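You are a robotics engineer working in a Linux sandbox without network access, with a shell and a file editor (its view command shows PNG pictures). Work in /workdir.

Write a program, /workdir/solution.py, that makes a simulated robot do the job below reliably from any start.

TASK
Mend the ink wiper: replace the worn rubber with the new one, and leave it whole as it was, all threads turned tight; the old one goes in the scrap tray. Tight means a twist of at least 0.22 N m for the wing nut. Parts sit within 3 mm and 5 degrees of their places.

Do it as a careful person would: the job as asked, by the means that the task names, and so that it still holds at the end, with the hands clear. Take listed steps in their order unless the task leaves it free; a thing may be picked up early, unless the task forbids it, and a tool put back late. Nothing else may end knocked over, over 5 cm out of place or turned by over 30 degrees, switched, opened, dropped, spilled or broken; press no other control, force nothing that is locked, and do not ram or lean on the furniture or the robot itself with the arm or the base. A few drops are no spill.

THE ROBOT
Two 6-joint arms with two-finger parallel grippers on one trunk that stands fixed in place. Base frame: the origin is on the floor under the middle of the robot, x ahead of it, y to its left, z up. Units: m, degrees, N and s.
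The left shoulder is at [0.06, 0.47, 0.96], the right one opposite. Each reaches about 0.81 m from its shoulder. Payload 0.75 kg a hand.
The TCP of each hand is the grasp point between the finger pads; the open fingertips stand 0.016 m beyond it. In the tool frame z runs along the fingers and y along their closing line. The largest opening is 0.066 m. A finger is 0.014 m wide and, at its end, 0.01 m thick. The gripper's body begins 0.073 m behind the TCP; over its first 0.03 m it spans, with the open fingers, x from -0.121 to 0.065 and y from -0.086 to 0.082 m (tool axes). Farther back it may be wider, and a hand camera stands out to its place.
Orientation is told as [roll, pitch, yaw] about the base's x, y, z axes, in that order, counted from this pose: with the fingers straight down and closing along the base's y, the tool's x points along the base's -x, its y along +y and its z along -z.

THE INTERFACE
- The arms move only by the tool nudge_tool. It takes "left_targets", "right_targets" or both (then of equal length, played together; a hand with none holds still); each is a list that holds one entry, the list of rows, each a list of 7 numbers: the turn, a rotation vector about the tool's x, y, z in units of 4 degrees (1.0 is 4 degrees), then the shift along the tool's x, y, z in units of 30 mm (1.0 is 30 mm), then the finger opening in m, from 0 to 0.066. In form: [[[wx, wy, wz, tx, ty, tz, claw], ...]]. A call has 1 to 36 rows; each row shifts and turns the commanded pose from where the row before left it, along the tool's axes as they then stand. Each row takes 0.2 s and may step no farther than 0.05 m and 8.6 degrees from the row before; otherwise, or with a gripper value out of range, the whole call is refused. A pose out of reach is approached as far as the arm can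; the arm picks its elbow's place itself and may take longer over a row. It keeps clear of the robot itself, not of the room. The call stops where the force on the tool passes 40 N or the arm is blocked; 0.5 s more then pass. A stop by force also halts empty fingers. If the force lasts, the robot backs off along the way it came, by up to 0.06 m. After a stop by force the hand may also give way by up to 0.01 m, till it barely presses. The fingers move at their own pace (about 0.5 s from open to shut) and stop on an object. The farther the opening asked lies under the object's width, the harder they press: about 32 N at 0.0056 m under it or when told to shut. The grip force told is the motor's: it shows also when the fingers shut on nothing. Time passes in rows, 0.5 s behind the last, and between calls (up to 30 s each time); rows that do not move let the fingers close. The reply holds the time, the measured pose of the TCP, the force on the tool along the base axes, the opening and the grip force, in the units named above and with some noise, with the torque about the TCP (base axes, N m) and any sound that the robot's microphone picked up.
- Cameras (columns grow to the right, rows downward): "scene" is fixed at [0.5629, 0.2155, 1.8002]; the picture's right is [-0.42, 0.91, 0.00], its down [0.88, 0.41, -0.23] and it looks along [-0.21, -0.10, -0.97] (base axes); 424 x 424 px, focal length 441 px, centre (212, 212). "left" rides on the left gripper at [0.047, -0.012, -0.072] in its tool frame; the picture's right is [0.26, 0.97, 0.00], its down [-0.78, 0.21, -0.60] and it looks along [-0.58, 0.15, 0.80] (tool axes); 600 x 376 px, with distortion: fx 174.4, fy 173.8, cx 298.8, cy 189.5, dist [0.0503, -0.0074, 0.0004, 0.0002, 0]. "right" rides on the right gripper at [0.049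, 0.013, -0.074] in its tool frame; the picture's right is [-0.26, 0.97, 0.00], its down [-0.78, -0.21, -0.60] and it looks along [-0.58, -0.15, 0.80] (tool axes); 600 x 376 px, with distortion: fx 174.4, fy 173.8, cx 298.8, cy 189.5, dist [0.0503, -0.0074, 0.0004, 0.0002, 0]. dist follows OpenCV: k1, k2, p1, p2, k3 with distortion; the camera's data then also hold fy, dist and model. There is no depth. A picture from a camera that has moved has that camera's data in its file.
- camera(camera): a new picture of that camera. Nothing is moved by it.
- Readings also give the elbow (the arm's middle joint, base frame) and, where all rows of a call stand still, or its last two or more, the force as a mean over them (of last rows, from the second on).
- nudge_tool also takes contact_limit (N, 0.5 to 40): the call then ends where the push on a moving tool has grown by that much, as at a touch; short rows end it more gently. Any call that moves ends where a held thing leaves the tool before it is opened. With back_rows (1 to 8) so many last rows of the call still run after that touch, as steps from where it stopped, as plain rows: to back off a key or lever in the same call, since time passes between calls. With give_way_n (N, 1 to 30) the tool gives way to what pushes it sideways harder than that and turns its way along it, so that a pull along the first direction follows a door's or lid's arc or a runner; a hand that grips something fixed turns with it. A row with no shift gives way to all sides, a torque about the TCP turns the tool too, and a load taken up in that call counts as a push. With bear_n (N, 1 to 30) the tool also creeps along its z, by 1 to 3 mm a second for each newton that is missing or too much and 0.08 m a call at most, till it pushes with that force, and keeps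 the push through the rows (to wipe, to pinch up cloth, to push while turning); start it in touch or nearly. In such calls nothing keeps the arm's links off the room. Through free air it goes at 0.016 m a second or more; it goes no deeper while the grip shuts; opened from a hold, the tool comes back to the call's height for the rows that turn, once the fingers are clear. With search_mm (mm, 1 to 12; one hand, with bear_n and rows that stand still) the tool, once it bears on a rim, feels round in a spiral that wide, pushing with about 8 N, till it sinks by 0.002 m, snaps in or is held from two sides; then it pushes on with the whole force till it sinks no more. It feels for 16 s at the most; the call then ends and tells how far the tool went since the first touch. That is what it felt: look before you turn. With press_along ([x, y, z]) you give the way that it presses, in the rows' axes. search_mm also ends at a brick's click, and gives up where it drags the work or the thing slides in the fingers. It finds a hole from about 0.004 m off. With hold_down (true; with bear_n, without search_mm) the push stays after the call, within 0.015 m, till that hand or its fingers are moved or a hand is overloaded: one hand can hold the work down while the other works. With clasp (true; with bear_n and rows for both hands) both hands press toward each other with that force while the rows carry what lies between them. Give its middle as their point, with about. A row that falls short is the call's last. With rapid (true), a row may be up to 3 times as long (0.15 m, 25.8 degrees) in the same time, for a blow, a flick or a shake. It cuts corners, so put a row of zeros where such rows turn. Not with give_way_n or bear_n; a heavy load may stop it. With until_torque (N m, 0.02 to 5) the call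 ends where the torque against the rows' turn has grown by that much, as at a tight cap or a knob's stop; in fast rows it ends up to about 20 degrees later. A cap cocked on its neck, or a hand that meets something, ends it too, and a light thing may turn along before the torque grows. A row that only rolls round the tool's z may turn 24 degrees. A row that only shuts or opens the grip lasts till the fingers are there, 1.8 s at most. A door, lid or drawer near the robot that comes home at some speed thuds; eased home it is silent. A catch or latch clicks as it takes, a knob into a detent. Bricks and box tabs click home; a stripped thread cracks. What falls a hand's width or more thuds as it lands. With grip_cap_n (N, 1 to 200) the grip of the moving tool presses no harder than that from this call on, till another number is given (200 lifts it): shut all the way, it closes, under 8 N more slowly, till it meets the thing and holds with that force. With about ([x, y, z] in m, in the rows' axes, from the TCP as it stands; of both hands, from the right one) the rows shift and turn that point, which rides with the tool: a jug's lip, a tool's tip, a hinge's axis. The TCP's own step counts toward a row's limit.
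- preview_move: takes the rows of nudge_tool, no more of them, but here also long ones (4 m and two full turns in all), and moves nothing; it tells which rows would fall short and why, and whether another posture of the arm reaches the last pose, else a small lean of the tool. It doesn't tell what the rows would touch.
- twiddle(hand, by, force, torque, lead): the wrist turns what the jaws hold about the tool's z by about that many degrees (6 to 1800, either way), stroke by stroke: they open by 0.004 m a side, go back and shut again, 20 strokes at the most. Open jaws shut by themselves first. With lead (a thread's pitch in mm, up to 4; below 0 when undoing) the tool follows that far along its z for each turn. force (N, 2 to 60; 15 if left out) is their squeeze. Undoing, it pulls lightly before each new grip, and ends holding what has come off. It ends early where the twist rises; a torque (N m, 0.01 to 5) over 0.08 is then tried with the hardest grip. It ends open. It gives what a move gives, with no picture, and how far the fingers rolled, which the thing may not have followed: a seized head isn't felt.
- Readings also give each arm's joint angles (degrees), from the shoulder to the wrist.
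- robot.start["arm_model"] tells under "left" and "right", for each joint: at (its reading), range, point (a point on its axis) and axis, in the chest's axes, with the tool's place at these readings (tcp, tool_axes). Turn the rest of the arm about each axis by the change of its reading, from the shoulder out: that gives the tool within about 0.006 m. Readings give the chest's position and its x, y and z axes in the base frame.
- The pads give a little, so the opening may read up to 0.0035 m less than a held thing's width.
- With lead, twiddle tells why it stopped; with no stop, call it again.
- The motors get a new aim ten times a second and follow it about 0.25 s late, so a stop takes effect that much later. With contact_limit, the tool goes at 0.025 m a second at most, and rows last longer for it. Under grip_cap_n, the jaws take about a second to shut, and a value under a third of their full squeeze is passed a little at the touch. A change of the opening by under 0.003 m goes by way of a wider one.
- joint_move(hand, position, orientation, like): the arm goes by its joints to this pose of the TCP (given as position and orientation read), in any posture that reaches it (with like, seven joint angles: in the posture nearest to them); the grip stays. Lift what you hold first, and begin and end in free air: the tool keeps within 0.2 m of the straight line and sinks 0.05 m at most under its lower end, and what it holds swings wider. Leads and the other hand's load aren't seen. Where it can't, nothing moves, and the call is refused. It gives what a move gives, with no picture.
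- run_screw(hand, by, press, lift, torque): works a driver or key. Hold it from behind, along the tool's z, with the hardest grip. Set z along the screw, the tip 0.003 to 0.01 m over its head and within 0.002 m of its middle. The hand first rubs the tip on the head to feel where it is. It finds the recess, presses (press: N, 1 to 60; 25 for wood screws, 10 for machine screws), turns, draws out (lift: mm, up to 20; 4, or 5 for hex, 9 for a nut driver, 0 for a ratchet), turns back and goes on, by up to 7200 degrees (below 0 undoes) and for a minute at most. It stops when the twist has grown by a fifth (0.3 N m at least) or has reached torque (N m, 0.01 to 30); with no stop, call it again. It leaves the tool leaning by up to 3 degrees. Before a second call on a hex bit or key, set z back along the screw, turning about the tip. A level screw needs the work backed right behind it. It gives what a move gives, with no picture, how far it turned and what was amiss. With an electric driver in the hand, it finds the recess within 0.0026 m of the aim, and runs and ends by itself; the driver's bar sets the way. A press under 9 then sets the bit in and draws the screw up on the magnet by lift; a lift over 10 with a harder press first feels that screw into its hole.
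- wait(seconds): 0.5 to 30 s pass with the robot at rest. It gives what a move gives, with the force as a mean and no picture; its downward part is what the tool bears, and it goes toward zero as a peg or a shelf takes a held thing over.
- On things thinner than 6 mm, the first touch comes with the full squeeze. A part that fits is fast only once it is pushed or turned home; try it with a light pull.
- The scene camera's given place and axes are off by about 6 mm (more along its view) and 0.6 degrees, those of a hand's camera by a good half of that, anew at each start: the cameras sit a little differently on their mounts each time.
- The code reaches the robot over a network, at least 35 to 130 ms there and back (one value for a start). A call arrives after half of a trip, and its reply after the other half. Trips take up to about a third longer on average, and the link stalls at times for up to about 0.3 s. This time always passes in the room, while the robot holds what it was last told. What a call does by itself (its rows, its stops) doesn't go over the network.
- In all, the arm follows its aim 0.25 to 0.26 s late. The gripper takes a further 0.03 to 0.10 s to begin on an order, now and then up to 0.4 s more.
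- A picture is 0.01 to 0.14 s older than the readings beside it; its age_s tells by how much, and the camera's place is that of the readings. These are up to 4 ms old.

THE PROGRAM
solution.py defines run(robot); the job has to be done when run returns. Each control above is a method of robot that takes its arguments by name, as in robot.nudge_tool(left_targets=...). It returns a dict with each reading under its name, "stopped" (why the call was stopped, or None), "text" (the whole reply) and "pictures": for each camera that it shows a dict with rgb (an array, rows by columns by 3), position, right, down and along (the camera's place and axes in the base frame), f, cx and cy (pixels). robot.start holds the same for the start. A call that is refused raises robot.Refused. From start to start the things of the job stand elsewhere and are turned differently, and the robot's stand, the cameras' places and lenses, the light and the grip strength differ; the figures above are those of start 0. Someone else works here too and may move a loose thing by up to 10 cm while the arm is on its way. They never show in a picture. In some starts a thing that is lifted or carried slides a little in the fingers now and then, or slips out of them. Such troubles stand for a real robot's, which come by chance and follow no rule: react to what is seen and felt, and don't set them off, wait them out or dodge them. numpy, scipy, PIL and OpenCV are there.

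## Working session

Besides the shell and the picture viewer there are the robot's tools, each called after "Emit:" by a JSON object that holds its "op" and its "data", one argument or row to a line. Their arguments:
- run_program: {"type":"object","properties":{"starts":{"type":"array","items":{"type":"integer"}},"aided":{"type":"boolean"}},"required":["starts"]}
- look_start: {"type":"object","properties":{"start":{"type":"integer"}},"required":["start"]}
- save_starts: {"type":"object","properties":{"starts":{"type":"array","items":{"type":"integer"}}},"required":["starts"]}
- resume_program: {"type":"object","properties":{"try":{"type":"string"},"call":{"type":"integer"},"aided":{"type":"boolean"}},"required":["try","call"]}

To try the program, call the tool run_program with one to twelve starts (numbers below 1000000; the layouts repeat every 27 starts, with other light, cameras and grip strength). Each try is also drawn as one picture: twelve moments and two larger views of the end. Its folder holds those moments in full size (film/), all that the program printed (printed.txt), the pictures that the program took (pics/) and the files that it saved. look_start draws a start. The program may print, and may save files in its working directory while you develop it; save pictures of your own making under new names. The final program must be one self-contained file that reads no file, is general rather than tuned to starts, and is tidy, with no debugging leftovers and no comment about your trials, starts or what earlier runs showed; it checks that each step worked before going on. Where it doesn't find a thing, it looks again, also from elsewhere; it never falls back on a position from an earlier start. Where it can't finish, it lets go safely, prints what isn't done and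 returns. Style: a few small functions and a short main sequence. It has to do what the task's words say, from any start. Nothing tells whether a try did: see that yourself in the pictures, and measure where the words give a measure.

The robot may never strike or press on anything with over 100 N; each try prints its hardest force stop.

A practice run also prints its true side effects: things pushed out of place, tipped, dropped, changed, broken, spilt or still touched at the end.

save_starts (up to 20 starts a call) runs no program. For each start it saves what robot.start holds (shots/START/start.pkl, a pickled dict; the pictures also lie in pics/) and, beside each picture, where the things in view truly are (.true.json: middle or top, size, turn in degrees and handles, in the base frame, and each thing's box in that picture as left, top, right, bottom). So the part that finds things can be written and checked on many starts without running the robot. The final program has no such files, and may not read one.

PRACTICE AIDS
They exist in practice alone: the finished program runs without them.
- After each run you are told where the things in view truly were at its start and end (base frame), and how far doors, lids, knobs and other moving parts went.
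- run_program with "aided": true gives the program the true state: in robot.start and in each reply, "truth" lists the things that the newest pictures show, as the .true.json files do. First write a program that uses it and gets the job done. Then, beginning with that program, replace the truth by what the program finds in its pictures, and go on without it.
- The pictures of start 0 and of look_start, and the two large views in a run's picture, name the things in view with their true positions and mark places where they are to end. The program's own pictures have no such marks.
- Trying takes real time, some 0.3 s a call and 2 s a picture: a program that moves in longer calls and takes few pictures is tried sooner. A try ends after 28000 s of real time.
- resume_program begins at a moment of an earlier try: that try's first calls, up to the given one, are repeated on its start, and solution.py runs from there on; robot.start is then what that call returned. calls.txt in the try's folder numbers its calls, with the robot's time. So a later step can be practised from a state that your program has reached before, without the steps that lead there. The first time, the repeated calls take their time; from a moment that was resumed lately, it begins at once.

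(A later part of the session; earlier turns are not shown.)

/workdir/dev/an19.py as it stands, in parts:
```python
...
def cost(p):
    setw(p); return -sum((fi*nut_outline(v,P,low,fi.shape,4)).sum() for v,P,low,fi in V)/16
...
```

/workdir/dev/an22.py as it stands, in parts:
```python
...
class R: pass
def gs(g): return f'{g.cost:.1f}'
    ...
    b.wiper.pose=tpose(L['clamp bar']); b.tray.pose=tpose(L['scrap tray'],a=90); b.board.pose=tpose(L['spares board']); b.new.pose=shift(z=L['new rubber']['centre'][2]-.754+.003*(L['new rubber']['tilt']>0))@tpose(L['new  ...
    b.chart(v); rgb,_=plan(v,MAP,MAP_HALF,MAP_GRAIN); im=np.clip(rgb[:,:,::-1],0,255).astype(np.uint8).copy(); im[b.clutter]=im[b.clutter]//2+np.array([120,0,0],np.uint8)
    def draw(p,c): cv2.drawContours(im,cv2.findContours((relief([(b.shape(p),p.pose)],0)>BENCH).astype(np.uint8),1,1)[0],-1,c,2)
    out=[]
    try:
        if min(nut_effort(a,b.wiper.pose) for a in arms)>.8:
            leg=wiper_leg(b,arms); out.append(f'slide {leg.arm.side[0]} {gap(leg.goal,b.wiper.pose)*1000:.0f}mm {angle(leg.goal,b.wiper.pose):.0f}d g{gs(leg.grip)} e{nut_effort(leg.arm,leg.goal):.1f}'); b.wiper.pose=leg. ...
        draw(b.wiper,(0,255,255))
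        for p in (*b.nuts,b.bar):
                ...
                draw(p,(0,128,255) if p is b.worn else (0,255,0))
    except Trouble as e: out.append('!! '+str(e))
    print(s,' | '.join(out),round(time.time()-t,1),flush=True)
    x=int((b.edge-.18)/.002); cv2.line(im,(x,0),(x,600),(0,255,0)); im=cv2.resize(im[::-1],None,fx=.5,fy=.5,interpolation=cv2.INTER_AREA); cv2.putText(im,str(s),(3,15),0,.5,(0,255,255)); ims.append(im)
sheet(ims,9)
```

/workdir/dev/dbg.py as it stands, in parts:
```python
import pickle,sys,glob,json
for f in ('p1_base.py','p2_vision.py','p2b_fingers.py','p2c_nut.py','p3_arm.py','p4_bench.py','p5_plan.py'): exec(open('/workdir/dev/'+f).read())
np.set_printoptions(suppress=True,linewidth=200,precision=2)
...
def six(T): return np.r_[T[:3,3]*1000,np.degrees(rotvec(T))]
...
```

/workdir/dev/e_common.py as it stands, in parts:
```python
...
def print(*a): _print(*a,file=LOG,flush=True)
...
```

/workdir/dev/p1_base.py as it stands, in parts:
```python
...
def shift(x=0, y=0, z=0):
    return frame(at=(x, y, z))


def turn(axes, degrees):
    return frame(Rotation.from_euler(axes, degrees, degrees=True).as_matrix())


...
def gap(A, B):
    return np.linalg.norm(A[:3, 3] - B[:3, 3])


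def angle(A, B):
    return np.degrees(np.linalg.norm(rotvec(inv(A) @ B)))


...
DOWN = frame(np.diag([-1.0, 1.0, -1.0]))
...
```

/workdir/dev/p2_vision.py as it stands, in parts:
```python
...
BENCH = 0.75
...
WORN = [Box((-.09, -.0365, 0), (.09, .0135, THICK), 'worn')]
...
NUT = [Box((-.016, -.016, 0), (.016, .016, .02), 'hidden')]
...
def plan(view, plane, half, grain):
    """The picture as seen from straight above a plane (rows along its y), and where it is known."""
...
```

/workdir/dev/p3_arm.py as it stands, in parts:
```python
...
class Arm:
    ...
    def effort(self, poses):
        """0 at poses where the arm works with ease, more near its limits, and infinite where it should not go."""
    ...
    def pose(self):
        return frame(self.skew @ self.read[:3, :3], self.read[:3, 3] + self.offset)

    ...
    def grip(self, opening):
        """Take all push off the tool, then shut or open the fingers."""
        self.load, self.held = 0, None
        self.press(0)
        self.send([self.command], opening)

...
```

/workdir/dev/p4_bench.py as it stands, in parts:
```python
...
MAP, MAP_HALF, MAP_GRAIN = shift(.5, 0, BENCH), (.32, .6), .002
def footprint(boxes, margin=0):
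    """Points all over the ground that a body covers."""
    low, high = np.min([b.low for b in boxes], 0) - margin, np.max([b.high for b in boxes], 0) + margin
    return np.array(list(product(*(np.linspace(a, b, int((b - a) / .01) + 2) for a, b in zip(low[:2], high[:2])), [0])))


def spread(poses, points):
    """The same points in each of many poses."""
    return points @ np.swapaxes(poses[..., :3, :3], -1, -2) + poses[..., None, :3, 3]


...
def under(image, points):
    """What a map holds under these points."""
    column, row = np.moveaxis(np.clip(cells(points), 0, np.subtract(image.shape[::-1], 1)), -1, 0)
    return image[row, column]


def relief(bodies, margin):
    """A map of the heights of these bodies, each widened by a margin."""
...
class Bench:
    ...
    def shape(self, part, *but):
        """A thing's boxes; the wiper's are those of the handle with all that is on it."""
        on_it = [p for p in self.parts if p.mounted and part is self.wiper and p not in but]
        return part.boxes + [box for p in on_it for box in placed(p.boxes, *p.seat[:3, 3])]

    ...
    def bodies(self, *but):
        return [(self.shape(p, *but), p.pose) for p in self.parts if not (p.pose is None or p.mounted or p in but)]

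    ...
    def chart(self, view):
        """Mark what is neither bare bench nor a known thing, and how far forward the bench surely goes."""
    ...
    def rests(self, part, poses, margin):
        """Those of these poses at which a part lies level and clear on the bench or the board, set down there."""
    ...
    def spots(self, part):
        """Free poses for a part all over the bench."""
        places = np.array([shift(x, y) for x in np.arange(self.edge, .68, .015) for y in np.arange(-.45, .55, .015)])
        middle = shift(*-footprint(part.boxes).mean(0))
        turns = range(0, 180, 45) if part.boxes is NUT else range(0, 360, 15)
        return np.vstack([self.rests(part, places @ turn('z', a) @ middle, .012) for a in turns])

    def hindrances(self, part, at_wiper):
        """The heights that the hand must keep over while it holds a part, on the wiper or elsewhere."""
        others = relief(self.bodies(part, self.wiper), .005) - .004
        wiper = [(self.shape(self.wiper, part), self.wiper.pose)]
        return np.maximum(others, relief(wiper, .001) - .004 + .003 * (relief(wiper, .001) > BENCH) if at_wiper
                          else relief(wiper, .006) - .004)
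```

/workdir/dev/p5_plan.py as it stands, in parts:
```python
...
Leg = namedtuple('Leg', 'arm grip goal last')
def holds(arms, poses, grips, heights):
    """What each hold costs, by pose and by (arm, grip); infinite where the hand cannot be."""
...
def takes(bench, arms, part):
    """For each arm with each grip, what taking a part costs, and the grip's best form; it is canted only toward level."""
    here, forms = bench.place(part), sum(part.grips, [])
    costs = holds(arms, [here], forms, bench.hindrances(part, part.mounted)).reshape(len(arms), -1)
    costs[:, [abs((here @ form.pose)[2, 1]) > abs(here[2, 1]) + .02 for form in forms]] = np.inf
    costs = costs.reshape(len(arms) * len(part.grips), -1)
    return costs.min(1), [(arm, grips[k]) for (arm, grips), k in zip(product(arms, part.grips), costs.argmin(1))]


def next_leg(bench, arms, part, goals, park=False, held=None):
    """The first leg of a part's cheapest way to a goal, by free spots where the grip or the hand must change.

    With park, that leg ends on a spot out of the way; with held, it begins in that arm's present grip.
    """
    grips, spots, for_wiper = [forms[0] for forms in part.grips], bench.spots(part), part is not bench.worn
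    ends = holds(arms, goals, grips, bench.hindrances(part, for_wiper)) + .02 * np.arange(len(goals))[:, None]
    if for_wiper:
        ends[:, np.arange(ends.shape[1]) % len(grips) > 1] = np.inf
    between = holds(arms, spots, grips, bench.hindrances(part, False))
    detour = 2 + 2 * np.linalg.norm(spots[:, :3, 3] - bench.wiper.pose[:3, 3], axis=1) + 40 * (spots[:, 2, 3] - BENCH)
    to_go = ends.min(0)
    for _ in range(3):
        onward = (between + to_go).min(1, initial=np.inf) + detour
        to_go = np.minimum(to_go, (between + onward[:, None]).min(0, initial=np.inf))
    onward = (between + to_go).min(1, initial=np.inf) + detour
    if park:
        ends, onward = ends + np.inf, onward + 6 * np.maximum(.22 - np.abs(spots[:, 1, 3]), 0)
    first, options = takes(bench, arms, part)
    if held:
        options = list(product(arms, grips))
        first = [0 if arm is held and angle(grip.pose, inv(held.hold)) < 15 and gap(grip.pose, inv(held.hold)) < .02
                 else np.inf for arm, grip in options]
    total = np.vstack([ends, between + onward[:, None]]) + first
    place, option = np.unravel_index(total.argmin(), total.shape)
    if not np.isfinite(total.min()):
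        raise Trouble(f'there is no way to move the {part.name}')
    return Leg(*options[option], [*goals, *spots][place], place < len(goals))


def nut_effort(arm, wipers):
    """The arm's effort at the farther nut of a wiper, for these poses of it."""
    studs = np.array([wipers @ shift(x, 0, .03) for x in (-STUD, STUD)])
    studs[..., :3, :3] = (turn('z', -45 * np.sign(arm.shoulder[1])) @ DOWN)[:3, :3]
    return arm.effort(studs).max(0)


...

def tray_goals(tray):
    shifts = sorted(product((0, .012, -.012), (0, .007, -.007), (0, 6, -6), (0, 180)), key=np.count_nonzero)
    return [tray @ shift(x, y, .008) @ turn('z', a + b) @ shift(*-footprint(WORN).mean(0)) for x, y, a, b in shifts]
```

View /workdir/dev/a.png

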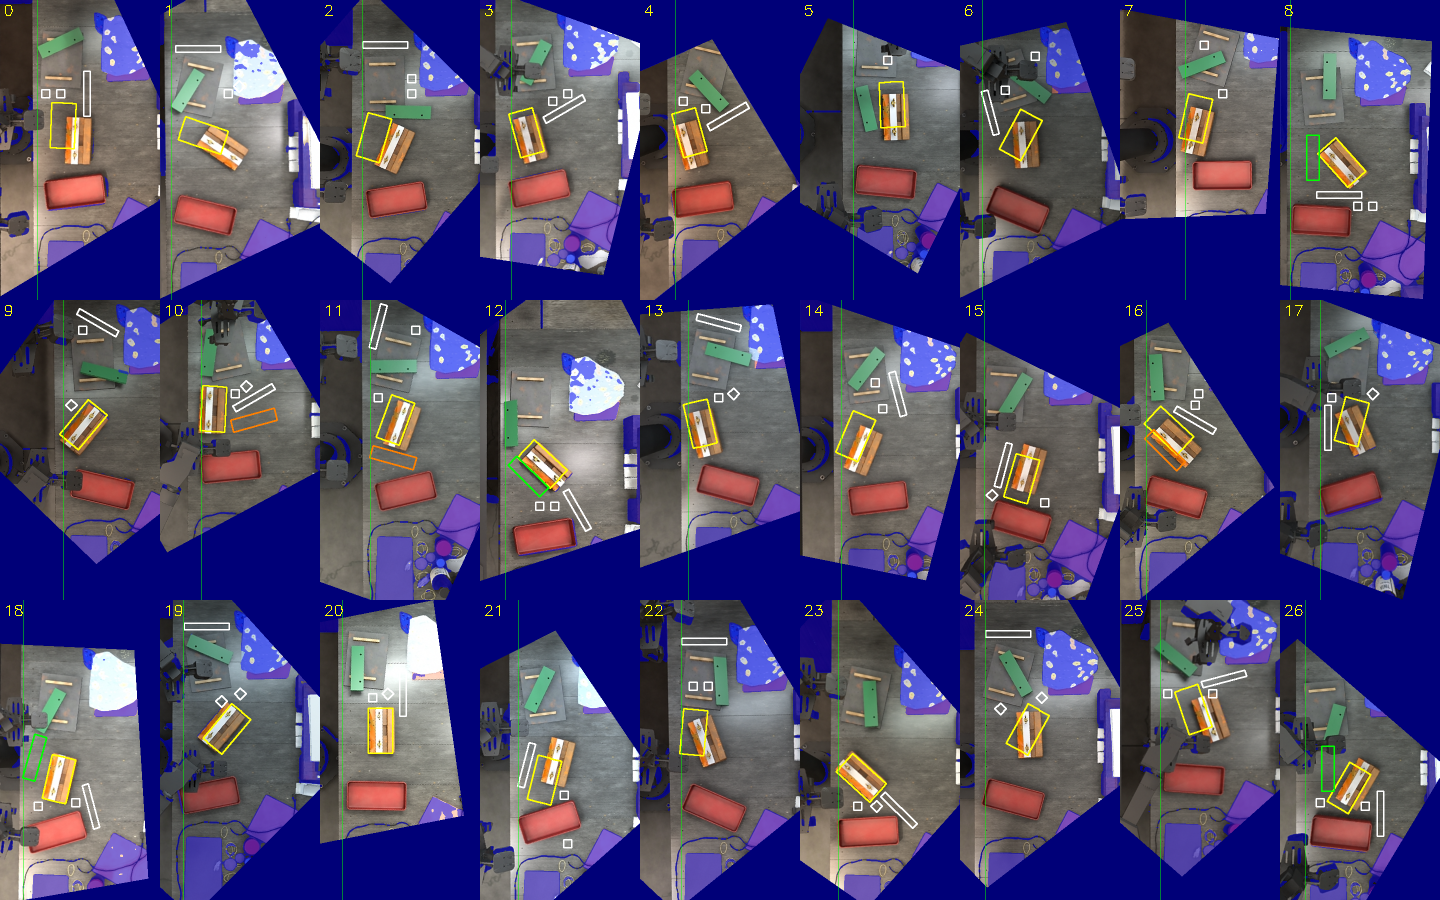

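View /workdir/start0/pics/000_scene.png

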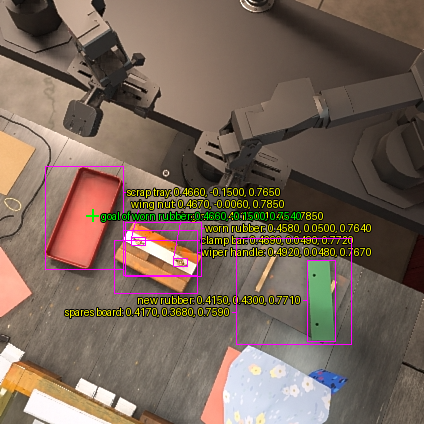

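```bash
cd /workdir/dev; cp p5_plan.py old/p5_plan_b.py; python - <<'E'
s=open('p5_plan.py').read()
a=s.index('def nut_effort'); b=s.index('def tray_goals')
s=s[:a]+'''def nut_effort(arm, nuts):
    """An arm's effort in turning nuts at these poses."""
    tools = nuts.copy()
    tools[..., :3, :3] = (turn('z', -45 * np.sign(arm.shoulder[1])) @ DOWN)[:3, :3]
    return arm.effort(tools)


def station_cost(bench, arms, wipers):
    """How hard the work is at these poses of the wiper: nuts and bar by any arm, each rubber by the arm on its side."""
    def reaching(part, hands):
        return np.min([arm.effort(wipers @ (part.seat @ grip.pose)) + grip.cost
                       for arm in hands for grip, *_ in part.grips], 0)

    def nearest(part):
        return [min(arms, key=lambda arm: np.linalg.norm(arm.shoulder - part.pose[:3, 3]))]

    nuts = sum(np.min([nut_effort(arm, wipers @ nut.seat) for arm in arms], 0) for nut in bench.nuts)
    return (2 * nuts + 2 * reaching(bench.bar, arms) + np.minimum(reaching(bench.worn, nearest(bench.tray)) / 2, 5)
            + np.minimum(reaching(bench.new, nearest(bench.board)), 6))


def wiper_leg(bench, arms, cost):
    """The short move of the wiper that is best by this cost of its pose, or None if it lies well enough."""
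    wiper, steps = bench.wiper, np.arange(-.12, .121, .01)
    goals = np.array([shift(x, y) @ wiper.pose @ turn('z', a) for x, y, a in product(steps, steps, range(-56, 57, 8))])
    goals = bench.rests(wiper, goals, .006)
    goals = goals[goals[:, 2, 3] == BENCH]
    grips = HANDLE_GRIPS + (CLAMPED_GRIPS if all(nut.mounted for nut in bench.nuts) else [])
    first = holds(arms, [wiper.pose], grips, bench.hindrances(wiper, True))
    grips = [grips[g] for g in np.argsort(first.reshape(len(arms), -1), axis=1)[:, :12].ravel()]
    total = holds(arms, [wiper.pose], grips, bench.hindrances(wiper, True))
    total = total + holds(arms, goals, grips, relief(bench.bodies(wiper), .005) - .004)
    total = total / 2 + (cost(goals) + [10 * gap(goal, wiper.pose) + angle(goal, wiper.pose) / 90 for goal in goals])[:, None]
    if total.min(initial=np.inf) + 2 >= cost(wiper.pose[None])[0]:
        return None
    place, option = np.unravel_index(total.argmin(), total.shape)
    return Leg(*list(product(arms, grips))[option], goals[place], True)


'''+s[b:]
s=s.replace('''        ends[:, np.arange(ends.shape[1]) % len(grips) > 1] = np.inf
''','''        ends += [grip.cost for _ in arms for grip in grips]
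''')
open('p5_plan.py','w').write(s)
s=open('an22.py').read()
a=s.index("        if min(nut_effort"); b=s.index("        draw(b.wiper")
s=s[:a]+'''        leg=wiper_leg(b,arms,lambda w: station_cost(b,arms,w))
        if leg: out.append(f'slide {leg.arm.side[0]} {gap(leg.goal,b.wiper.pose)*1000:.0f}mm {angle(leg.goal,b.wiper.pose):.0f}d g{gs(leg.grip)}'); b.wiper.pose=leg.goal
        out.append(f'c{station_cost(b,arms,b.wiper.pose[None])[0]:.1f} e{[round(float(min(nut_effort(a,b.place(n)) for a in arms)),1) for n in b.nuts]}')
'''+s[b:]
open('an22.py','w').write(s)
E
(python an22.py $(seq 0 13) > o1.txt; cp a.png a1.png) & sleep 20; python an22.py $(seq 14 26) > o2.txt; wait; cat o1.txt o2.txt
```

```text
0 slide l 73mm 0d g0.4 | c0.2 e[0.0, 0.0] l0.0 r0.0 l0.0 | wor r0.4 | new l0.0 7.7
1 slide l 60mm 0d g0.4 | c0.0 e[0.0, 0.0] l0.0 r0.0 r0.0 | wor r0.0 | new l0.0 10.6
2 slide r 70mm 0d g0.8 | c0.2 e[0.0, 0.0] l0.0 r0.0 l0.0 | wor r0.4 | new l0.0 6.9
3 c0.2 e[0.0, 0.0] l0.0 r0.0 l0.0 | wor r0.4 | new l0.0 7.5
4 c0.2 e[0.0, 0.0] l0.0 r0.0 l0.0 | wor r0.4 | new l0.0 7.5
5 slide l 58mm 8d g0.4 | c6.5 e[0.0, 0.7] l0.0 l0.6 l0.4 | wor l1.1 | wor r1.1 | new l0.0 7.9
6 slide l 40mm 0d g0.4 | c0.2 e[0.0, 0.0] l0.0 r0.0 l0.0 | wor r0.4 | new l0.0 9.2
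7 slide l 51mm 0d g0.4 | c1.6 e[0.0, 0.1] l0.0 l0.0 l1.1 | !! there is no way to move the worn rubber 4.0
8 c0.8 e[0.0, 0.0] r0.0 r0.0 r0.0 | wor r0.0 | new l0.8 8.7
9 slide l 71mm 32d g2.4 | c1.2 e[0.0, 0.0] l0.0 l0.0 l0.0 | wor l1.1 | wor l2.0 | wor r1.4 | new l0.0 5.6
10 c1.2 e[0.0, 0.0] l0.0 l0.0 l0.0 | wor l0.8 | wor l1.7 | new l0.0 6.5
11 slide l 60mm 0d g0.4 | c0.7 e[0.0, 0.0] l0.0 l0.0 l0.0 | wor r1.1 | new l0.0 7.2
12 c1.1 e[0.0, 0.0] r0.0 r0.0 r0.0 | wor r0.0 | new r0.8 9.5
13 slide l 22mm 32d g0.0 | c0.6 e[0.0, 0.0] l0.0 l0.0 l0.0 | wor r1.1 | new l0.0 6.2
14 c1.5 e[0.1, 0.0] l0.0 r0.0 l0.4 | wor r0.4 | new l0.0 7.4
15 slide r 108mm 0d g0.0 | c0.0 e[0.0, 0.0] l0.0 r0.0 r0.0 | wor r0.0 | new l0.0 10.5
16 slide l 45mm 0d g0.0 | c0.0 e[0.0, 0.0] l0.0 r0.0 l0.0 | wor r0.0 | new l0.0 8.9
17 slide l 113mm 8d g0.0 | c0.2 e[0.0, 0.0] l0.0 r0.0 l0.0 | wor r0.4 | new l0.0 6.5
18 c2.3 e[0.0, 0.0] r0.0 r0.0 r0.0 | wor r0.0 | new l0.0 | new r0.0 9.4
19 c0.7 e[0.0, 0.0] l0.0 l0.0 l0.0 | wor r1.1 | new l0.0 6.2
20 c1.2 e[0.0, 0.3] l0.0 l0.0 l0.0 | wor r1.1 | new l0.0 8.0
21 slide r 126mm 0d g0.4 | c0.1 e[0.0, 0.0] l0.0 r0.0 r0.0 | wor r0.0 | new l0.0 6.9
22 slide l 63mm 0d g0.4 | c0.2 e[0.0, 0.0] l0.0 r0.0 l0.0 | wor r0.0 | new l0.0 7.5
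23 c1.8 e[0.0, 0.0] r0.0 r0.0 r0.0 | wor r0.0 | new l0.3 | new r0.8 9.1
24 slide l 81mm 0d g0.0 | c0.2 e[0.0, 0.0] l0.0 r0.0 l0.0 | wor r0.4 | new l0.0 8.3
25 slide l 103mm 24d g0.4 | c1.6 e[0.0, 0.0] l0.0 l0.0 l0.3 | !! there is no way to move the worn rubber 5.5
26 slide r 120mm 32d g0.0 | c1.1 e[0.0, 0.0] r0.0 r0.0 r0.0 | wor r0.0 | new l1.1 7.8
```

```bash
cd /workdir/dev; python - <<'E'
s=open('p5_plan.py').read()
a=s.index('def tray_goals')
s=s[:a]+'''def tray_goals(tray):
    """Poses at which the worn rubber may be let go in the tray, the lowest and most central first."""
    places = sorted(product((0, .012, -.012), (0, .007, -.007), (0, 6, -6), (0, 180)), key=lambda p: np.count_nonzero(p[:3]))
    return [tray @ shift(x, y, z) @ turn('z', a + b) @ shift(*-footprint(WORN).mean(0))
            for z in (.008, .018, .028) for x, y, a, b in places]
'''
open('p5_plan.py','w').write(s)
E
python an22.py 5 7 9 10 25 18
```

```text
5 slide l 58mm 8d g0.4 | c6.5 e[0.0, 0.7] l0.0 l0.6 l0.4 | wor l1.1 | wor r1.1 | new l0.0 7.7
7 slide l 51mm 0d g0.4 | c1.6 e[0.0, 0.1] l0.0 l0.0 l1.1 | !! there is no way to move the worn rubber 4.1
9 slide l 71mm 32d g2.4 | c1.2 e[0.0, 0.0] l0.0 l0.0 l0.0 | wor l1.1 | wor l2.0 | wor r1.4 | new l0.0 7.3
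10 c1.2 e[0.0, 0.0] l0.0 l0.0 l0.0 | wor l0.8 | wor l1.7 | new l0.0 6.9
25 slide l 103mm 24d g0.4 | c1.6 e[0.0, 0.0] l0.0 l0.0 l0.3 | !! there is no way to move the worn rubber 5.2
18 c2.3 e[0.0, 0.0] r0.0 r0.0 r0.0 | wor r0.0 | new l0.0 | new r0.0 8.0
```

```bash
cd /workdir/dev; cat > an23.py <<'E'
src=open('an22.py').read().replace("    except Trouble as e: out.append('!! '+str(e))","""    except Trouble as e:
        out.append('!! '+str(e))
        first,opt=takes(b,arms,b.worn); grips=[f[0] for f in b.worn.grips]
        ends=holds(arms,tray_goals(b.tray.pose),grips,b.hindrances(b.worn,False)).min(0)
        free=holds(arms,tray_goals(b.tray.pose),grips,b.hindrances(b.worn,False)*0).min(0)
        ft=holds(arms,[b.place(b.worn)],grips,b.hindrances(b.worn,False)*0).min(0)
        names=list(product('lr',(.01, -.005, .025, -.02, .04, -.035, .055, -.05),(0, 10, 20, 28, -12), (0, 180)))
        print('takes',[n for n,c in zip(names,first) if np.isfinite(c) and n[0]=='r'])
        print('takes free',[n for n,c in zip(names,ft) if np.isfinite(c) and n[0]=='r'])
        print('ends',[n for n,c in zip(names,ends) if np.isfinite(c)])
        print('ends free',[n for n,c in zip(names,free) if np.isfinite(c)])
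        print(six(b.wiper.pose),six(b.tray.pose),b.edge,len(b.spots(b.worn)),[a.shoulder for a in arms])
""")
exec(src)
E
python an23.py 7 25
```

```text
takes []
takes free [('r', 0.055, 28, 180)]
ends [('r', 0.01, 20, 0), ('r', 0.01, 20, 180), ('r', 0.01, 28, 0), ('r', 0.01, 28, 180), ('r', -0.005, 20, 0), ('r', -0.005, 20, 180), ('r', -0.005, 28, 0), ('r', -0.005, 28, 180), ('r', 0.025, 10, 0), ('r', 0.025, 10, 180), ('r', 0.025, 20, 0), ('r', 0.025, 20, 180), ('r', 0.025, 28, 0), ('r', 0.025, 28, 180), ('r', -0.02, 28, 0), ('r', -0.02, 28, 180), ('r', -0.02, -12, 0), ('r', -0.02, -12, 180), ('r', 0.04, 10, 0), ('r', 0.04, 10, 180), ('r', 0.04, 20, 0), ('r', 0.04, 20, 180), ('r', 0.04, 28, 0), ('r', 0.04, 28, 180), ('r', -0.035, 28, 0), ('r', -0.035, 28, 180), ('r', -0.035, -12, 0), ('r', -0.035, -12, 180), ('r', 0.055, 10, 0), ('r', 0.055, 10, 180), ('r', 0.055, 20, 0), ('r', 0.055, 20, 180), ('r', 0.055, 28, 0), ('r', 0.055, 28, 180), ('r', -0.05, -12, 0), ('r', -0.05, -12, 180)]
ends free [('r', 0.01, 20, 0), ('r', 0.01, 20, 180), ('r', 0.01, 28, 0), ('r', 0.01, 28, 180), ('r', -0.005, 20, 0), ('r', -0.005, 20, 180), ('r', -0.005, 28, 0), ('r', -0.005, 28, 180), ('r', 0.025, 10, 0), ('r', 0.025, 10, 180), ('r', 0.025, 20, 0), ('r', 0.025, 20, 180), ('r', 0.025, 28, 0), ('r', 0.025, 28, 180), ('r', -0.02, 28, 0), ('r', -0.02, 28, 180), ('r', -0.02, -12, 0), ('r', -0.02, -12, 180), ('r', 0.04, 10, 0), ('r', 0.04, 10, 180), ('r', 0.04, 20, 0), ('r', 0.04, 20, 180), ('r', 0.04, 28, 0), ('r', 0.04, 28, 180), ('r', -0.035, 28, 0), ('r', -0.035, 28, 180), ('r', -0.035, -12, 0), ('r', -0.035, -12, 180), ('r', 0.055, 10, 0), ('r', 0.055, 10, 180), ('r', 0.055, 20, 0), ('r', 0.055, 20, 180), ('r', 0.055, 28, 0), ('r', 0.055, 28, 180), ('r', -0.05, -12, 0), ('r', -0.05, -12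, 180)]
[ 470.  130.  750.   -0.   -0. -103.] [590. -94. 750.   0.   0.   1.] 0.4403347320034562 116 [array([0.06, 0.47, 0.96]), array([ 0.06, -0.47,  0.96])]
7 slide l 51mm 0d g0.4 | c1.6 e[0.0, 0.1] l0.0 l0.0 l1.1 | !! there is no way to move the worn rubber 5.3
takes []
takes free [('r', 0.055, 28, 180)]
ends [('r', 0.01, 0, 0), ('r', 0.01, 0, 180), ('r', 0.01, 10, 0), ('r', 0.01, 10, 180), ('r', 0.01, 20, 0), ('r', 0.01, 20, 180), ('r', 0.01, 28, 0), ('r', 0.01, 28, 180), ('r', 0.01, -12, 0), ('r', 0.01, -12, 180), ('r', -0.005, 0, 0), ('r', -0.005, 0, 180), ('r', -0.005, 10, 0), ('r', -0.005, 10, 180), ('r', -0.005, 20, 0), ('r', -0.005, 20, 180), ('r', -0.005, 28, 0), ('r', -0.005, 28, 180), ('r', -0.005, -12, 0), ('r', -0.005, -12, 180), ('r', 0.025, 0, 0), ('r', 0.025, 0, 180), ('r', 0.025, 10, 0), ('r', 0.025, 10, 180), ('r', 0.025, 20, 0), ('r', 0.025, 20, 180), ('r', 0.025, 28, 0), ('r', 0.025, 28, 180), ('r', 0.025, -12, 0), ('r', 0.025, -12, 180), ('r', -0.02, 0, 0), ('r', -0.02, 0, 180), ('r', -0.02, 10, 0), ('r', -0.02, 10, 180), ('r', -0.02, 20, 0), ('r', -0.02, 20, 180), ('r', -0.02, 28, 0), ('r', -0.02, 28, 180), ('r', -0.02, -12, 0), ('r', -0.02, -12, 180), ('r', 0.04, 0, 0), ('r', 0.04, 0, 180), ('r', 0.04, 10, 0), ('r', 0.04, 10, 180), ('r', 0.04, 20, 0), ('r', 0.04, 20, 180), ('r', 0.04, 28, 0), ('r', 0.04, 28, 180), ('r', 0.04, -12, 0), ('r', 0.04, -12, 180), ('r', -0.035, 0, 0), ('r', -0.035, 0, 180), ('r', -0.035, 10, 0), ('r', -0.035, 10, 180), ('r', -0.035, 20, 0), ('r', -0.035, 20, 180), ('r', -0.035, 28, 0), ('r', -0.035, 28, 180), ('r', -0.035, -12, 0), ('r', -0.035, -12, 180), ('r', 0.055, 0, 0), ('r', 0.055, 0, 180), ('r', 0.055, 10, 0), ('r', 0.055, 10, 180), ('r', 0.055, 20, 0), ('r', 0.055, 20, 180), ('r', 0.055, 28, 0), ('r', 0.055, 28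, 180), ('r', 0.055, -12, 0), ('r', 0.055, -12, 180), ('r', -0.05, 0, 0), ('r', -0.05, 0, 180), ('r', -0.05, 10, 0), ('r', -0.05, 10, 180), ('r', -0.05, 20, 0), ('r', -0.05, 20, 180), ('r', -0.05, 28, 0), ('r', -0.05, 28, 180), ('r', -0.05, -12, 0), ('r', -0.05, -12, 180)]
ends free [('r', 0.01, 0, 0), ('r', 0.01, 0, 180), ('r', 0.01, 10, 0), ('r', 0.01, 10, 180), ('r', 0.01, 20, 0), ('r', 0.01, 20, 180), ('r', 0.01, 28, 0), ('r', 0.01, 28, 180), ('r', 0.01, -12, 0), ('r', 0.01, -12, 180), ('r', -0.005, 0, 0), ('r', -0.005, 0, 180), ('r', -0.005, 10, 0), ('r', -0.005, 10, 180), ('r', -0.005, 20, 0), ('r', -0.005, 20, 180), ('r', -0.005, 28, 0), ('r', -0.005, 28, 180), ('r', -0.005, -12, 0), ('r', -0.005, -12, 180), ('r', 0.025, 0, 0), ('r', 0.025, 0, 180), ('r', 0.025, 10, 0), ('r', 0.025, 10, 180), ('r', 0.025, 20, 0), ('r', 0.025, 20, 180), ('r', 0.025, 28, 0), ('r', 0.025, 28, 180), ('r', 0.025, -12, 0), ('r', 0.025, -12, 180), ('r', -0.02, 0, 0), ('r', -0.02, 0, 180), ('r', -0.02, 10, 0), ('r', -0.02, 10, 180), ('r', -0.02, 20, 0), ('r', -0.02, 20, 180), ('r', -0.02, 28, 0), ('r', -0.02, 28, 180), ('r', -0.02, -12, 0), ('r', -0.02, -12, 180), ('r', 0.04, 0, 0), ('r', 0.04, 0, 180), ('r', 0.04, 10, 0), ('r', 0.04, 10, 180), ('r', 0.04, 20, 0), ('r', 0.04, 20, 180), ('r', 0.04, 28, 0), ('r', 0.04, 28, 180), ('r', 0.04, -12, 0), ('r', 0.04, -12, 180), ('r', -0.035, 0, 0), ('r', -0.035, 0, 180), ('r', -0.035, 10, 0), ('r', -0.035, 10, 180), ('r', -0.035, 20, 0), ('r', -0.035, 20, 180), ('r', -0.035, 28, 0), ('r', -0.035, 28, 180), ('r', -0.035, -12, 0), ('r', -0.035, -12, 180), ('r', 0.055, 0, 0), ('r', 0.055, 0, 180), ('r', 0.055, 10, 0), ('r', 0.055, 10, 180), ('r', 0.055, 20, 0), ('r', 0.055, 20, 180), ('r', 0.055, 28, 0), ('r', 0.055, 28, 180), ('r', 0.055, -12, 0),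 ('r', 0.055, -12, 180), ('r', -0.05, 0, 0), ('r', -0.05, 0, 180), ('r', -0.05, 10, 0), ('r', -0.05, 10, 180), ('r', -0.05, 20, 0), ('r', -0.05, 20, 180), ('r', -0.05, 28, 0), ('r', -0.05, 28, 180), ('r', -0.05, -12, 0), ('r', -0.05, -12, 180)]
[431. 159. 750.  -0.  -0. -95.] [ 465. -125.  750.    0.    0.   -4.] 0.340190680094128 1316 [array([0.06, 0.47, 0.96]), array([ 0.06, -0.47,  0.96])]
25 slide l 103mm 24d g0.4 | c1.6 e[0.0, 0.0] l0.0 l0.0 l0.3 | !! there is no way to move the worn rubber 7.2
```

```bash
cd /workdir/dev; python - <<'E'
s=open('p5_plan.py').read()
a=s.index('def station_cost'); b=s.index('def wiper_leg')
s=s[:a]+'''def station_cost(bench, arms, parts, wipers):
    """How hard it is to work on these parts, the first above all, at these poses of the wiper.

    Any arm may take a nut or the bar; a rubber is best taken by the arm on the side of the tray or of the board.
    """
    costs = []
    for part in parts:
        side = {bench.worn: bench.tray, bench.new: bench.board}.get(part)
        hands = [min(arms, key=lambda arm: np.linalg.norm(arm.shoulder - side.pose[:3, 3]))] if side else arms
        if part.boxes is NUT:
            ways = [2 * nut_effort(arm, wipers @ part.seat) for arm in hands]
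        else:
            ways = [arm.effort(wipers @ (part.seat @ grip.pose)) + grip.cost
                    for arm in hands for grip, *_ in part.grips if abs(grip.pose[0, 3]) < .02]
        costs.append(np.min(ways, 0))
    return costs[0] + np.minimum(costs[1:], 7).sum(0)


'''+s[b:]
open('p5_plan.py','w').write(s)
s=open('an22.py').read()
a=s.index("        leg=wiper_leg"); b=s.index("    except Trouble")
s=s[:a]+'''        todo=[*b.nuts,b.bar,b.worn,b.new,b.bar,*b.nuts]; home=b.wiper.pose
        for i,p in enumerate(todo):
            rest=list(dict.fromkeys(todo[i:]))
            leg=wiper_leg(b,arms,lambda w: station_cost(b,arms,rest,w))
            if leg: out.append(f'SLIDE {leg.arm.side[0]} {gap(leg.goal,b.wiper.pose)*1000:.0f}mm {angle(leg.goal,b.wiper.pose):.0f}d g{gs(leg.grip)}'); b.wiper.pose=leg.goal; draw(b.wiper,(0,255,255))
            o=p.name[:3]
            if p.boxes is NUT:
                w=min(arms,key=lambda a:nut_effort(a,b.wiper.pose@p.seat)); o+=f' e{nut_effort(w,b.wiper.pose@p.seat):.1f}'
            goals=tray_goals(b.tray.pose) if p is b.worn else [b.wiper.pose@p.seat]
            for k in range(5):
                leg=next_leg(b,arms,p,goals,park=i<3); p.pose=leg.goal; p.mounted=leg.last and i>3; o+=f' {leg.arm.side[0]}{gs(leg.grip)}'
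                if not leg.last: draw(p,(0,128,255) if p is b.worn else (0,255,0) if p is b.new else (255,255,255))
                if leg.last or i<3: break
            out.append(o)
        for k in range(3):
            leg=wiper_leg(b,arms,lambda w: np.array([200*gap(x,home)+angle(x,home)/4 for x in w]))
            if not leg: break
            b.wiper.pose=leg.goal; out.append(f'HOME {leg.arm.side[0]}{gs(leg.grip)} {gap(leg.goal,home)*1000:.0f}mm {angle(leg.goal,home):.0f}d')
'''+s[b:]
open('an22.py','w').write(s)
E
(python an22.py $(seq 0 13) > o1.txt 2>&1; cp a.png a1.png) & sleep 5; python an22.py $(seq 14 26) > o2.txt 2>&1; wait; cat o1.txt o2.txt | sed 's/win /n/g; s/ | /|/g; s/0\.0/0/g'
```

```text
0 SLIDE l 108mm 0d g0.4|ne0 l0|ne0 r0|cla l0|wor r0|new l0|cla l0|ne0 l0|ne0 r0|HOME l0.4 0mm 0d 20.7
1 SLIDE l 60mm 0d g0.4|ne0 l0|ne0 r0|cla r0|wor r0|new l0|cla r0|ne0 l0|ne0 r0|HOME l0.4 0mm 0d 39.8
2 SLIDE r 60mm 0d g0.8|ne0 l0|ne0 r0|cla l0|wor r0.4|new l0|cla l0|ne0 l0|ne0 r0|HOME r0.8 0mm 0d 25.1
3 ne0 l0|ne0 r0|cla l0|wor r0.4|new l0|cla l0|ne0 l0|ne0 r0 18.4
4 ne0 l0|ne0 r0|cla l0|wor r0.4|new l0|cla l0|ne0 l0|ne0 r0 17.1
5 SLIDE l 58mm 8d g0.4|ne0 l0|ne0.7 l0.6|cla l0.4|wor l1.1 r1.1|new l0|cla l0|ne0 l0|ne0.7 l0|HOME l0.4 0mm 0d 19.6
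6 SLIDE l 63mm 0d g0.4|ne0 l0|ne0 r0|cla r0|wor r0|new l0|cla r0|ne0 l0|ne0 r0|HOME l0.4 0mm 0d 18.6
7 ne0 l0|SLIDE l 32mm 0d g1.1|ne0.6 l0.6|cla l1.1|SLIDE l 41mm 8d g0.8|wor r1.1|SLIDE l 41mm 8d g0.8|new l0|cla l1.1|ne0 l0|ne0.5 l0|HOME l0.4 0mm 0d 11.4
8 ne0 r0|ne0 r0|cla r0|wor r0|new l0.8|cla r0|ne0 r0|ne0 r0 29.5
9 SLIDE l 45mm 24d g2.4|ne0 l0|ne0.9 l0.6|cla l0|wor r1.1|new l0|cla l0|ne0 l0|ne0.9 l0|HOME l3.1 0mm 0d 16.5
10 SLIDE l 22mm 0d g0|ne0 l0|ne0 l0|cla l0|wor r1.1|new l0|cla l0|ne0 l0|ne0 l0|HOME l0 0mm 0d 14.8
11 SLIDE l 122mm 16d g0.4|ne0 l0|ne0 r0|cla l0|wor r0.4|new l0|cla l0|ne0 l0|ne0 r0|HOME l0.4 0mm 0d 20.1
12 ne0 r0|ne0 r0|cla r0|wor r0|new r0.8|cla r0|ne0 r0|ne0 r0 23.1
13 SLIDE l 22mm 32d g0|ne0 l0|ne0 l0|cla l0|wor r1.1|new l0|cla l0|ne0 l0|ne0 l0|HOME l0 0mm 0d 15.7
14 ne0.1 l0|ne0 r0|cla l0.4|wor r0.4|new l0|cla l0.4|ne0.1 l0|ne0 r0 20.3
15 SLIDE r 108mm 0d g0|ne0 l0|ne0 r0|cla r0|wor r0|new l0|cla r0|ne0 l0|ne0 r0|HOME r0 0mm 0d 31.5
16 SLIDE l 45mm 0d g0|ne0 l0|ne0 r0|cla l0|wor r0|new l0|cla l0|ne0 l0|ne0 r0|HOME l0 0mm 0d 30.6
17 SLIDE l 135mm 8d g0|ne0 l0|ne0 r0|cla l0|wor r0|new l0|cla l0|ne0 l0|ne0 r0|HOME l0 0mm 0d 18.7
18 SLIDE r 113mm 0d g0|ne0 l0|ne0 r0|cla r0|wor r0|new l0|cla r0|ne0 l0|ne0 r0|HOME r0 0mm 0d 22.1
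19 ne0 l0|ne0 l0|cla l0|wor r1.1|new l0|cla l0|ne0 l0|!! there is no way to move the wing nut 14.1
20 ne0 l0|ne0.3 l0|cla l0|wor r1.1|new l0|cla l0|ne0 l0|ne0.3 l0 19.6
21 SLIDE r 126mm 0d g0.4|ne0 l0|ne0 r0|cla r0|wor r0|new l0|cla r0|ne0 l0|ne0 r0|HOME r0.4 0mm 0d 19.5
22 SLIDE l 67mm 0d g0.4|ne0 l0|ne0 r0|cla l0|wor r0|new l0|cla l0|ne0 l0|ne0 r0|HOME l0.4 0mm 0d 21.7
23 SLIDE r 61mm 0d g0|ne0 r0|ne0 r0|cla r0|wor r0|new l0.8|cla r0|ne0 r0|ne0 r0|HOME r0 0mm 0d 24.9
24 SLIDE l 108mm 0d g0|ne0 l0|ne0 r0|cla l0|wor r0|new l0|cla l0|ne0 l0|ne0 r0|HOME l0 0mm 0d 25.4
25 SLIDE l 78mm 0d g0.4|ne0 l0|ne0 l0|cla l0|!! there is no way to move the worn rubber 8.3
26 SLIDE r 120mm 32d g0|ne0 r0|ne0 r0|cla r0|wor r0|new l1.1|cla r0|ne0 r0|ne0 r0|HOME r0 0mm 0d 18.8
```

```bash
cd /workdir/dev; python - <<'E'
s=open('p4_bench.py').read()
a=s.index('    def hindrances')
s=s[:a]+'''    def hindrances(self, part, margin):
        """The heights that the hand must keep over while it holds a part, with this margin round the other things."""
        nuts = [(NUT, self.wiper.pose @ nut.seat) for nut in self.nuts if margin > .005 and part is not self.wiper]
        return relief(self.bodies(part) + nuts, margin) - .004 * (1 + np.sign(margin - .001)) / 2

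    def at_wiper(self, part):
        """The same for work on the wiper itself, whose shape is known closely."""
        wiper = relief([(self.shape(self.wiper, part), self.wiper.pose)], .001)
        return np.maximum(relief(self.bodies(part, self.wiper), .005) - .004, np.where(wiper > BENCH, wiper - .001, 0))
'''
s=s.replace(" - .004 * (1 + np.sign(margin - .001)) / 2"," - .004")
open('p4_bench.py','w').write(s)
s=open('p5_plan.py').read()
s=s.replace("costs = holds(arms, [here], forms, bench.hindrances(part, part.mounted)).reshape(len(arms), -1)",
"heights = bench.at_wiper(part) if part.mounted else bench.hindrances(part, .003)\n    costs = holds(arms, [here], forms, heights).reshape(len(arms), -1)")
s=s.replace("    ends = holds(arms, goals, grips, bench.hindrances(part, for_wiper)) + .02 * np.arange(len(goals))[:, None]",
"    heights = bench.at_wiper(part) if for_wiper else bench.hindrances(part, .005)\n    ends = holds(arms, goals, grips, heights) + .02 * np.arange(len(goals))[:, None]")
s=s.replace("    between = holds(arms, spots, grips, bench.hindrances(part, False))",
"    between = np.minimum(*(holds(arms, spots, grips, bench.hindrances(part, m)) + c for m, c in ((.02, 0), (.008, 1.5))))")
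s=s.replace("bench.hindrances(wiper, True)","bench.at_wiper(wiper)").replace("relief(bench.bodies(wiper), .005) - .004","bench.hindrances(wiper, .005)")
s=s.replace("""    total = total / 2 + (cost(goals) + [10 * gap(goal, wiper.pose) + angle(goal, wiper.pose) / 90 for goal in goals])[:, None]
""","""    loose = [(part.boxes, part.pose) for part in (bench.new, bench.bar, *bench.nuts) if not part.mounted]
    crowded = under(relief(loose, .03), spread(goals, footprint(bench.shape(wiper)))).max(1) > BENCH
    way = [10 * gap(goal, wiper.pose) + angle(goal, wiper.pose) / 90 for goal in goals]
    total = total / 2 + (cost(goals) + way + 3 * crowded)[:, None]
""")
s=s.replace("""    wiper, steps = bench.wiper, np.arange(-.12, .121, .01)
""","""    wiper, steps, now = bench.wiper, np.arange(-.12, .121, .01), cost(bench.wiper.pose[None])[0]
    if now < 2.5:
        return None
""").replace("+ 2 >= cost(wiper.pose[None])[0]:","+ 2 >= now:")
open('p5_plan.py','w').write(s)
s=open('an22.py').read()
s=s.replace("b.chart(v); ","b.chart(v)\n    if not f: b.clutter[190:520,:170]&=~plan(v,MAP,MAP_HALF,MAP_GRAIN)[1][190:520,:170]\n    ")
open('an22.py','w').write(s)
E
(python an22.py $(seq 0 13) > o1.txt 2>&1; cp a.png a1.png) & sleep 5; python an22.py $(seq 14 26) > o2.txt 2>&1; wait; cat o1.txt o2.txt | sed 's/win /n/g; s/ | /|/g; s/0\.0/0/g; s/ne0 .0|//g; s/cla .0|//g'
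```

```text
0 SLIDE l 108mm 0d g0.4|wor r0|new l0|HOME l0.4 0mm 0d 13.0
1 SLIDE l 60mm 0d g0.4|wor r0|new l0|HOME l0.4 0mm 0d 19.1
2 SLIDE r 92mm 16d g0.8|wor r0|new l0|HOME r0.8 0mm 0d 10.9
3 wor r0.4|new l0|ne0 r0 9.0
4 wor r0.4|new l0|ne0 r0 7.0
5 SLIDE l 126mm 40d g0.4|ne1.1 l0.6|cla l0.4|!! there is no way to move the worn rubber 10.5
6 SLIDE l 63mm 0d g0.4|wor r0|new l0|HOME l0.4 0mm 0d 17.0
7 SLIDE l 32mm 0d g1.1|ne0.6 l0|cla l1.1|SLIDE l 54mm 16d g0.8|wor r1.1|SLIDE l 50mm 0d g0.4|new l0|cla l1.1|ne0.5 l0|HOME l0.4 0mm 0d 13.3
8 wor r0|new l0.8|ne0 r0 10.1
9 SLIDE l 85mm 40d g2.8|ne0.6 r0.6|cla l0.7|wor r0.8|new l0.3|cla l0.4|ne0.6 r0|HOME l0.8 0mm 8d 13.2
10 SLIDE l 54mm 0d g0|wor r1.1|new l0|HOME l0 0mm 0d 13.1
11 SLIDE l 122mm 16d g0.4|wor r0.4|new l0|HOME l0.4 0mm 0d 13.9
12 wor r0|new r0.8|ne0 r0 15.9
13 SLIDE l 50mm 16d g0|wor r0.8|new l0|HOME l0 0mm 0d 12.6
14 ne0.1 l0|cla l0.4|wor r0.4|new l0|cla l0.4|ne0.1 l0|ne0 r0 7.6
15 SLIDE r 108mm 0d g0|wor r0|new l0|HOME r0 0mm 0d 16.3
16 SLIDE l 45mm 0d g0|wor r0|new l0|HOME l0 0mm 0d 12.0
17 SLIDE l 135mm 8d g0|wor r0|new l0|HOME l0 0mm 0d 12.6
18 SLIDE r 58mm 0d g0|wor r0|new l0.8|ne0 r0.6|HOME r0 0mm 0d 16.7
19 wor r1.1|new l0|ne0 l0 9.1
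20 ne0.3 l0|wor r1.1|new l0|ne0.3 l0 10.5
21 SLIDE r 126mm 0d g0.4|wor r0|new l0|HOME r0.4 0mm 0d 15.2
22 SLIDE l 67mm 0d g0.4|wor r0|new l0|HOME l0.4 0mm 0d 15.5
23 SLIDE r 61mm 0d g0|wor r0|new l0.8|HOME r0 0mm 0d 16.4
24 SLIDE l 108mm 0d g0|wor r0|new l0|HOME l0 0mm 0d 17.1
25 SLIDE l 112mm 24d g0.4|wor r1.1|new l0|HOME l0.4 0mm 0d 14.9
26 SLIDE r 110mm 32d g0|wor r0|new r1.1|HOME r0 0mm 0d 14.9
```

```bash
cd /workdir/dev; cat e12.py | head -90; ls ../runs/014_start3 ../runs/014_start3/pics | head -30; df -h /workdir | tail -1
```

```text
def run(robot):
    a=Arm(robot,'left'); b=Arm(robot,'right')
    b.go(shift(.3,-.35,1.0)@DOWN)
    t=thing(robot.start,'clamp bar')[0]; W=shift(*t['centre'][:2],BENCH)@turn('z',t['yaw'])
    tip,force={-75:(.003,12),-113:(.0095,25),-35:(.0095,15)}.get(t['yaw'],(.004,14))
    a.go(W@shift(-.05,.02,.13)@turn('z',90)@DOWN); print(a.calibrate(),tip,force)
    v=a.look(); W,m=search(v,FULL,W,.04,8); W=fit_edges(v,FULL,W,reaches=(8,8,6,4,3,2,2)).pose; W=level(a,W)
    G=shift(-STUD,0,.026+tip+.016)@turn('z',180)@DOWN
    a.go(W@shift(z=.04)@G,.03); W=level(a,refit(a,W))
    for h in np.arange(.03,-.001,-.005):
        a.go(W@shift(z=h+.001)@G,rest=0)
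        if abs(h-.01)<1e-4: W=refit(a,W)
    say(a,'at',W@G)
    a.send([a.q],[.03]); a.grip(0); P=a.pose; r0=a.q[5]; a.look()
    def out(tag): print(tag,f'roll {np.degrees(a.q[5]-r0):.1f} lead {np.degrees(a.command[5]-a.q[5]):.2f}',six(inv(P)@a.pose)[:3].round(1),a.force[2],a.reply['left_torque'][2],round(a.width*1000,1),[t['yaw'] for t in a.reply['truth'] if t['name'] in ('wiper handle','wing nut')][:2],*[l for l in a.reply['text'].split('\n') if not l.startswith(('left','right','chest','t:','truth'))])
    down=np.linalg.solve(a.forward(a.q)[1],[0,0,-1,0,0,0])
    for k in range(12):
        a.send([a.command+down*.003],[0]); out('press')
        if a.force[2]>force: break
    for d in [-4]*28:
        a.send([a.command+np.radians([0,0,0,0,0,d*k/2]) for k in (1,2)],[0]*2); out('do')
    a.look()
    for d in [4]*6:
        a.send([a.command+np.radians([0,0,0,0,0,d*k/2]) for k in (1,2)],[0]*2); out('undo')
    a.send([a.q],[0]); out('relax'); a.grip(.05); out('open')
../runs/014_start3:
calls.txt
film
film.png
log.txt
pics
printed.txt
solution.py

../runs/014_start3/pics:
000_left.json
000_left.png
000_right.json
000_right.png
000_scene.json
000_scene.png
005_left.json
005_left.png
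007_left.json
007_left.png
009_left.json
009_left.png
010_left.json
010_left.png
013_left.json
013_left.png
020_left.json
020_left.png
026_left.json
026_left.png
/dev/vda        252G  1.9G   80G   3% /
```

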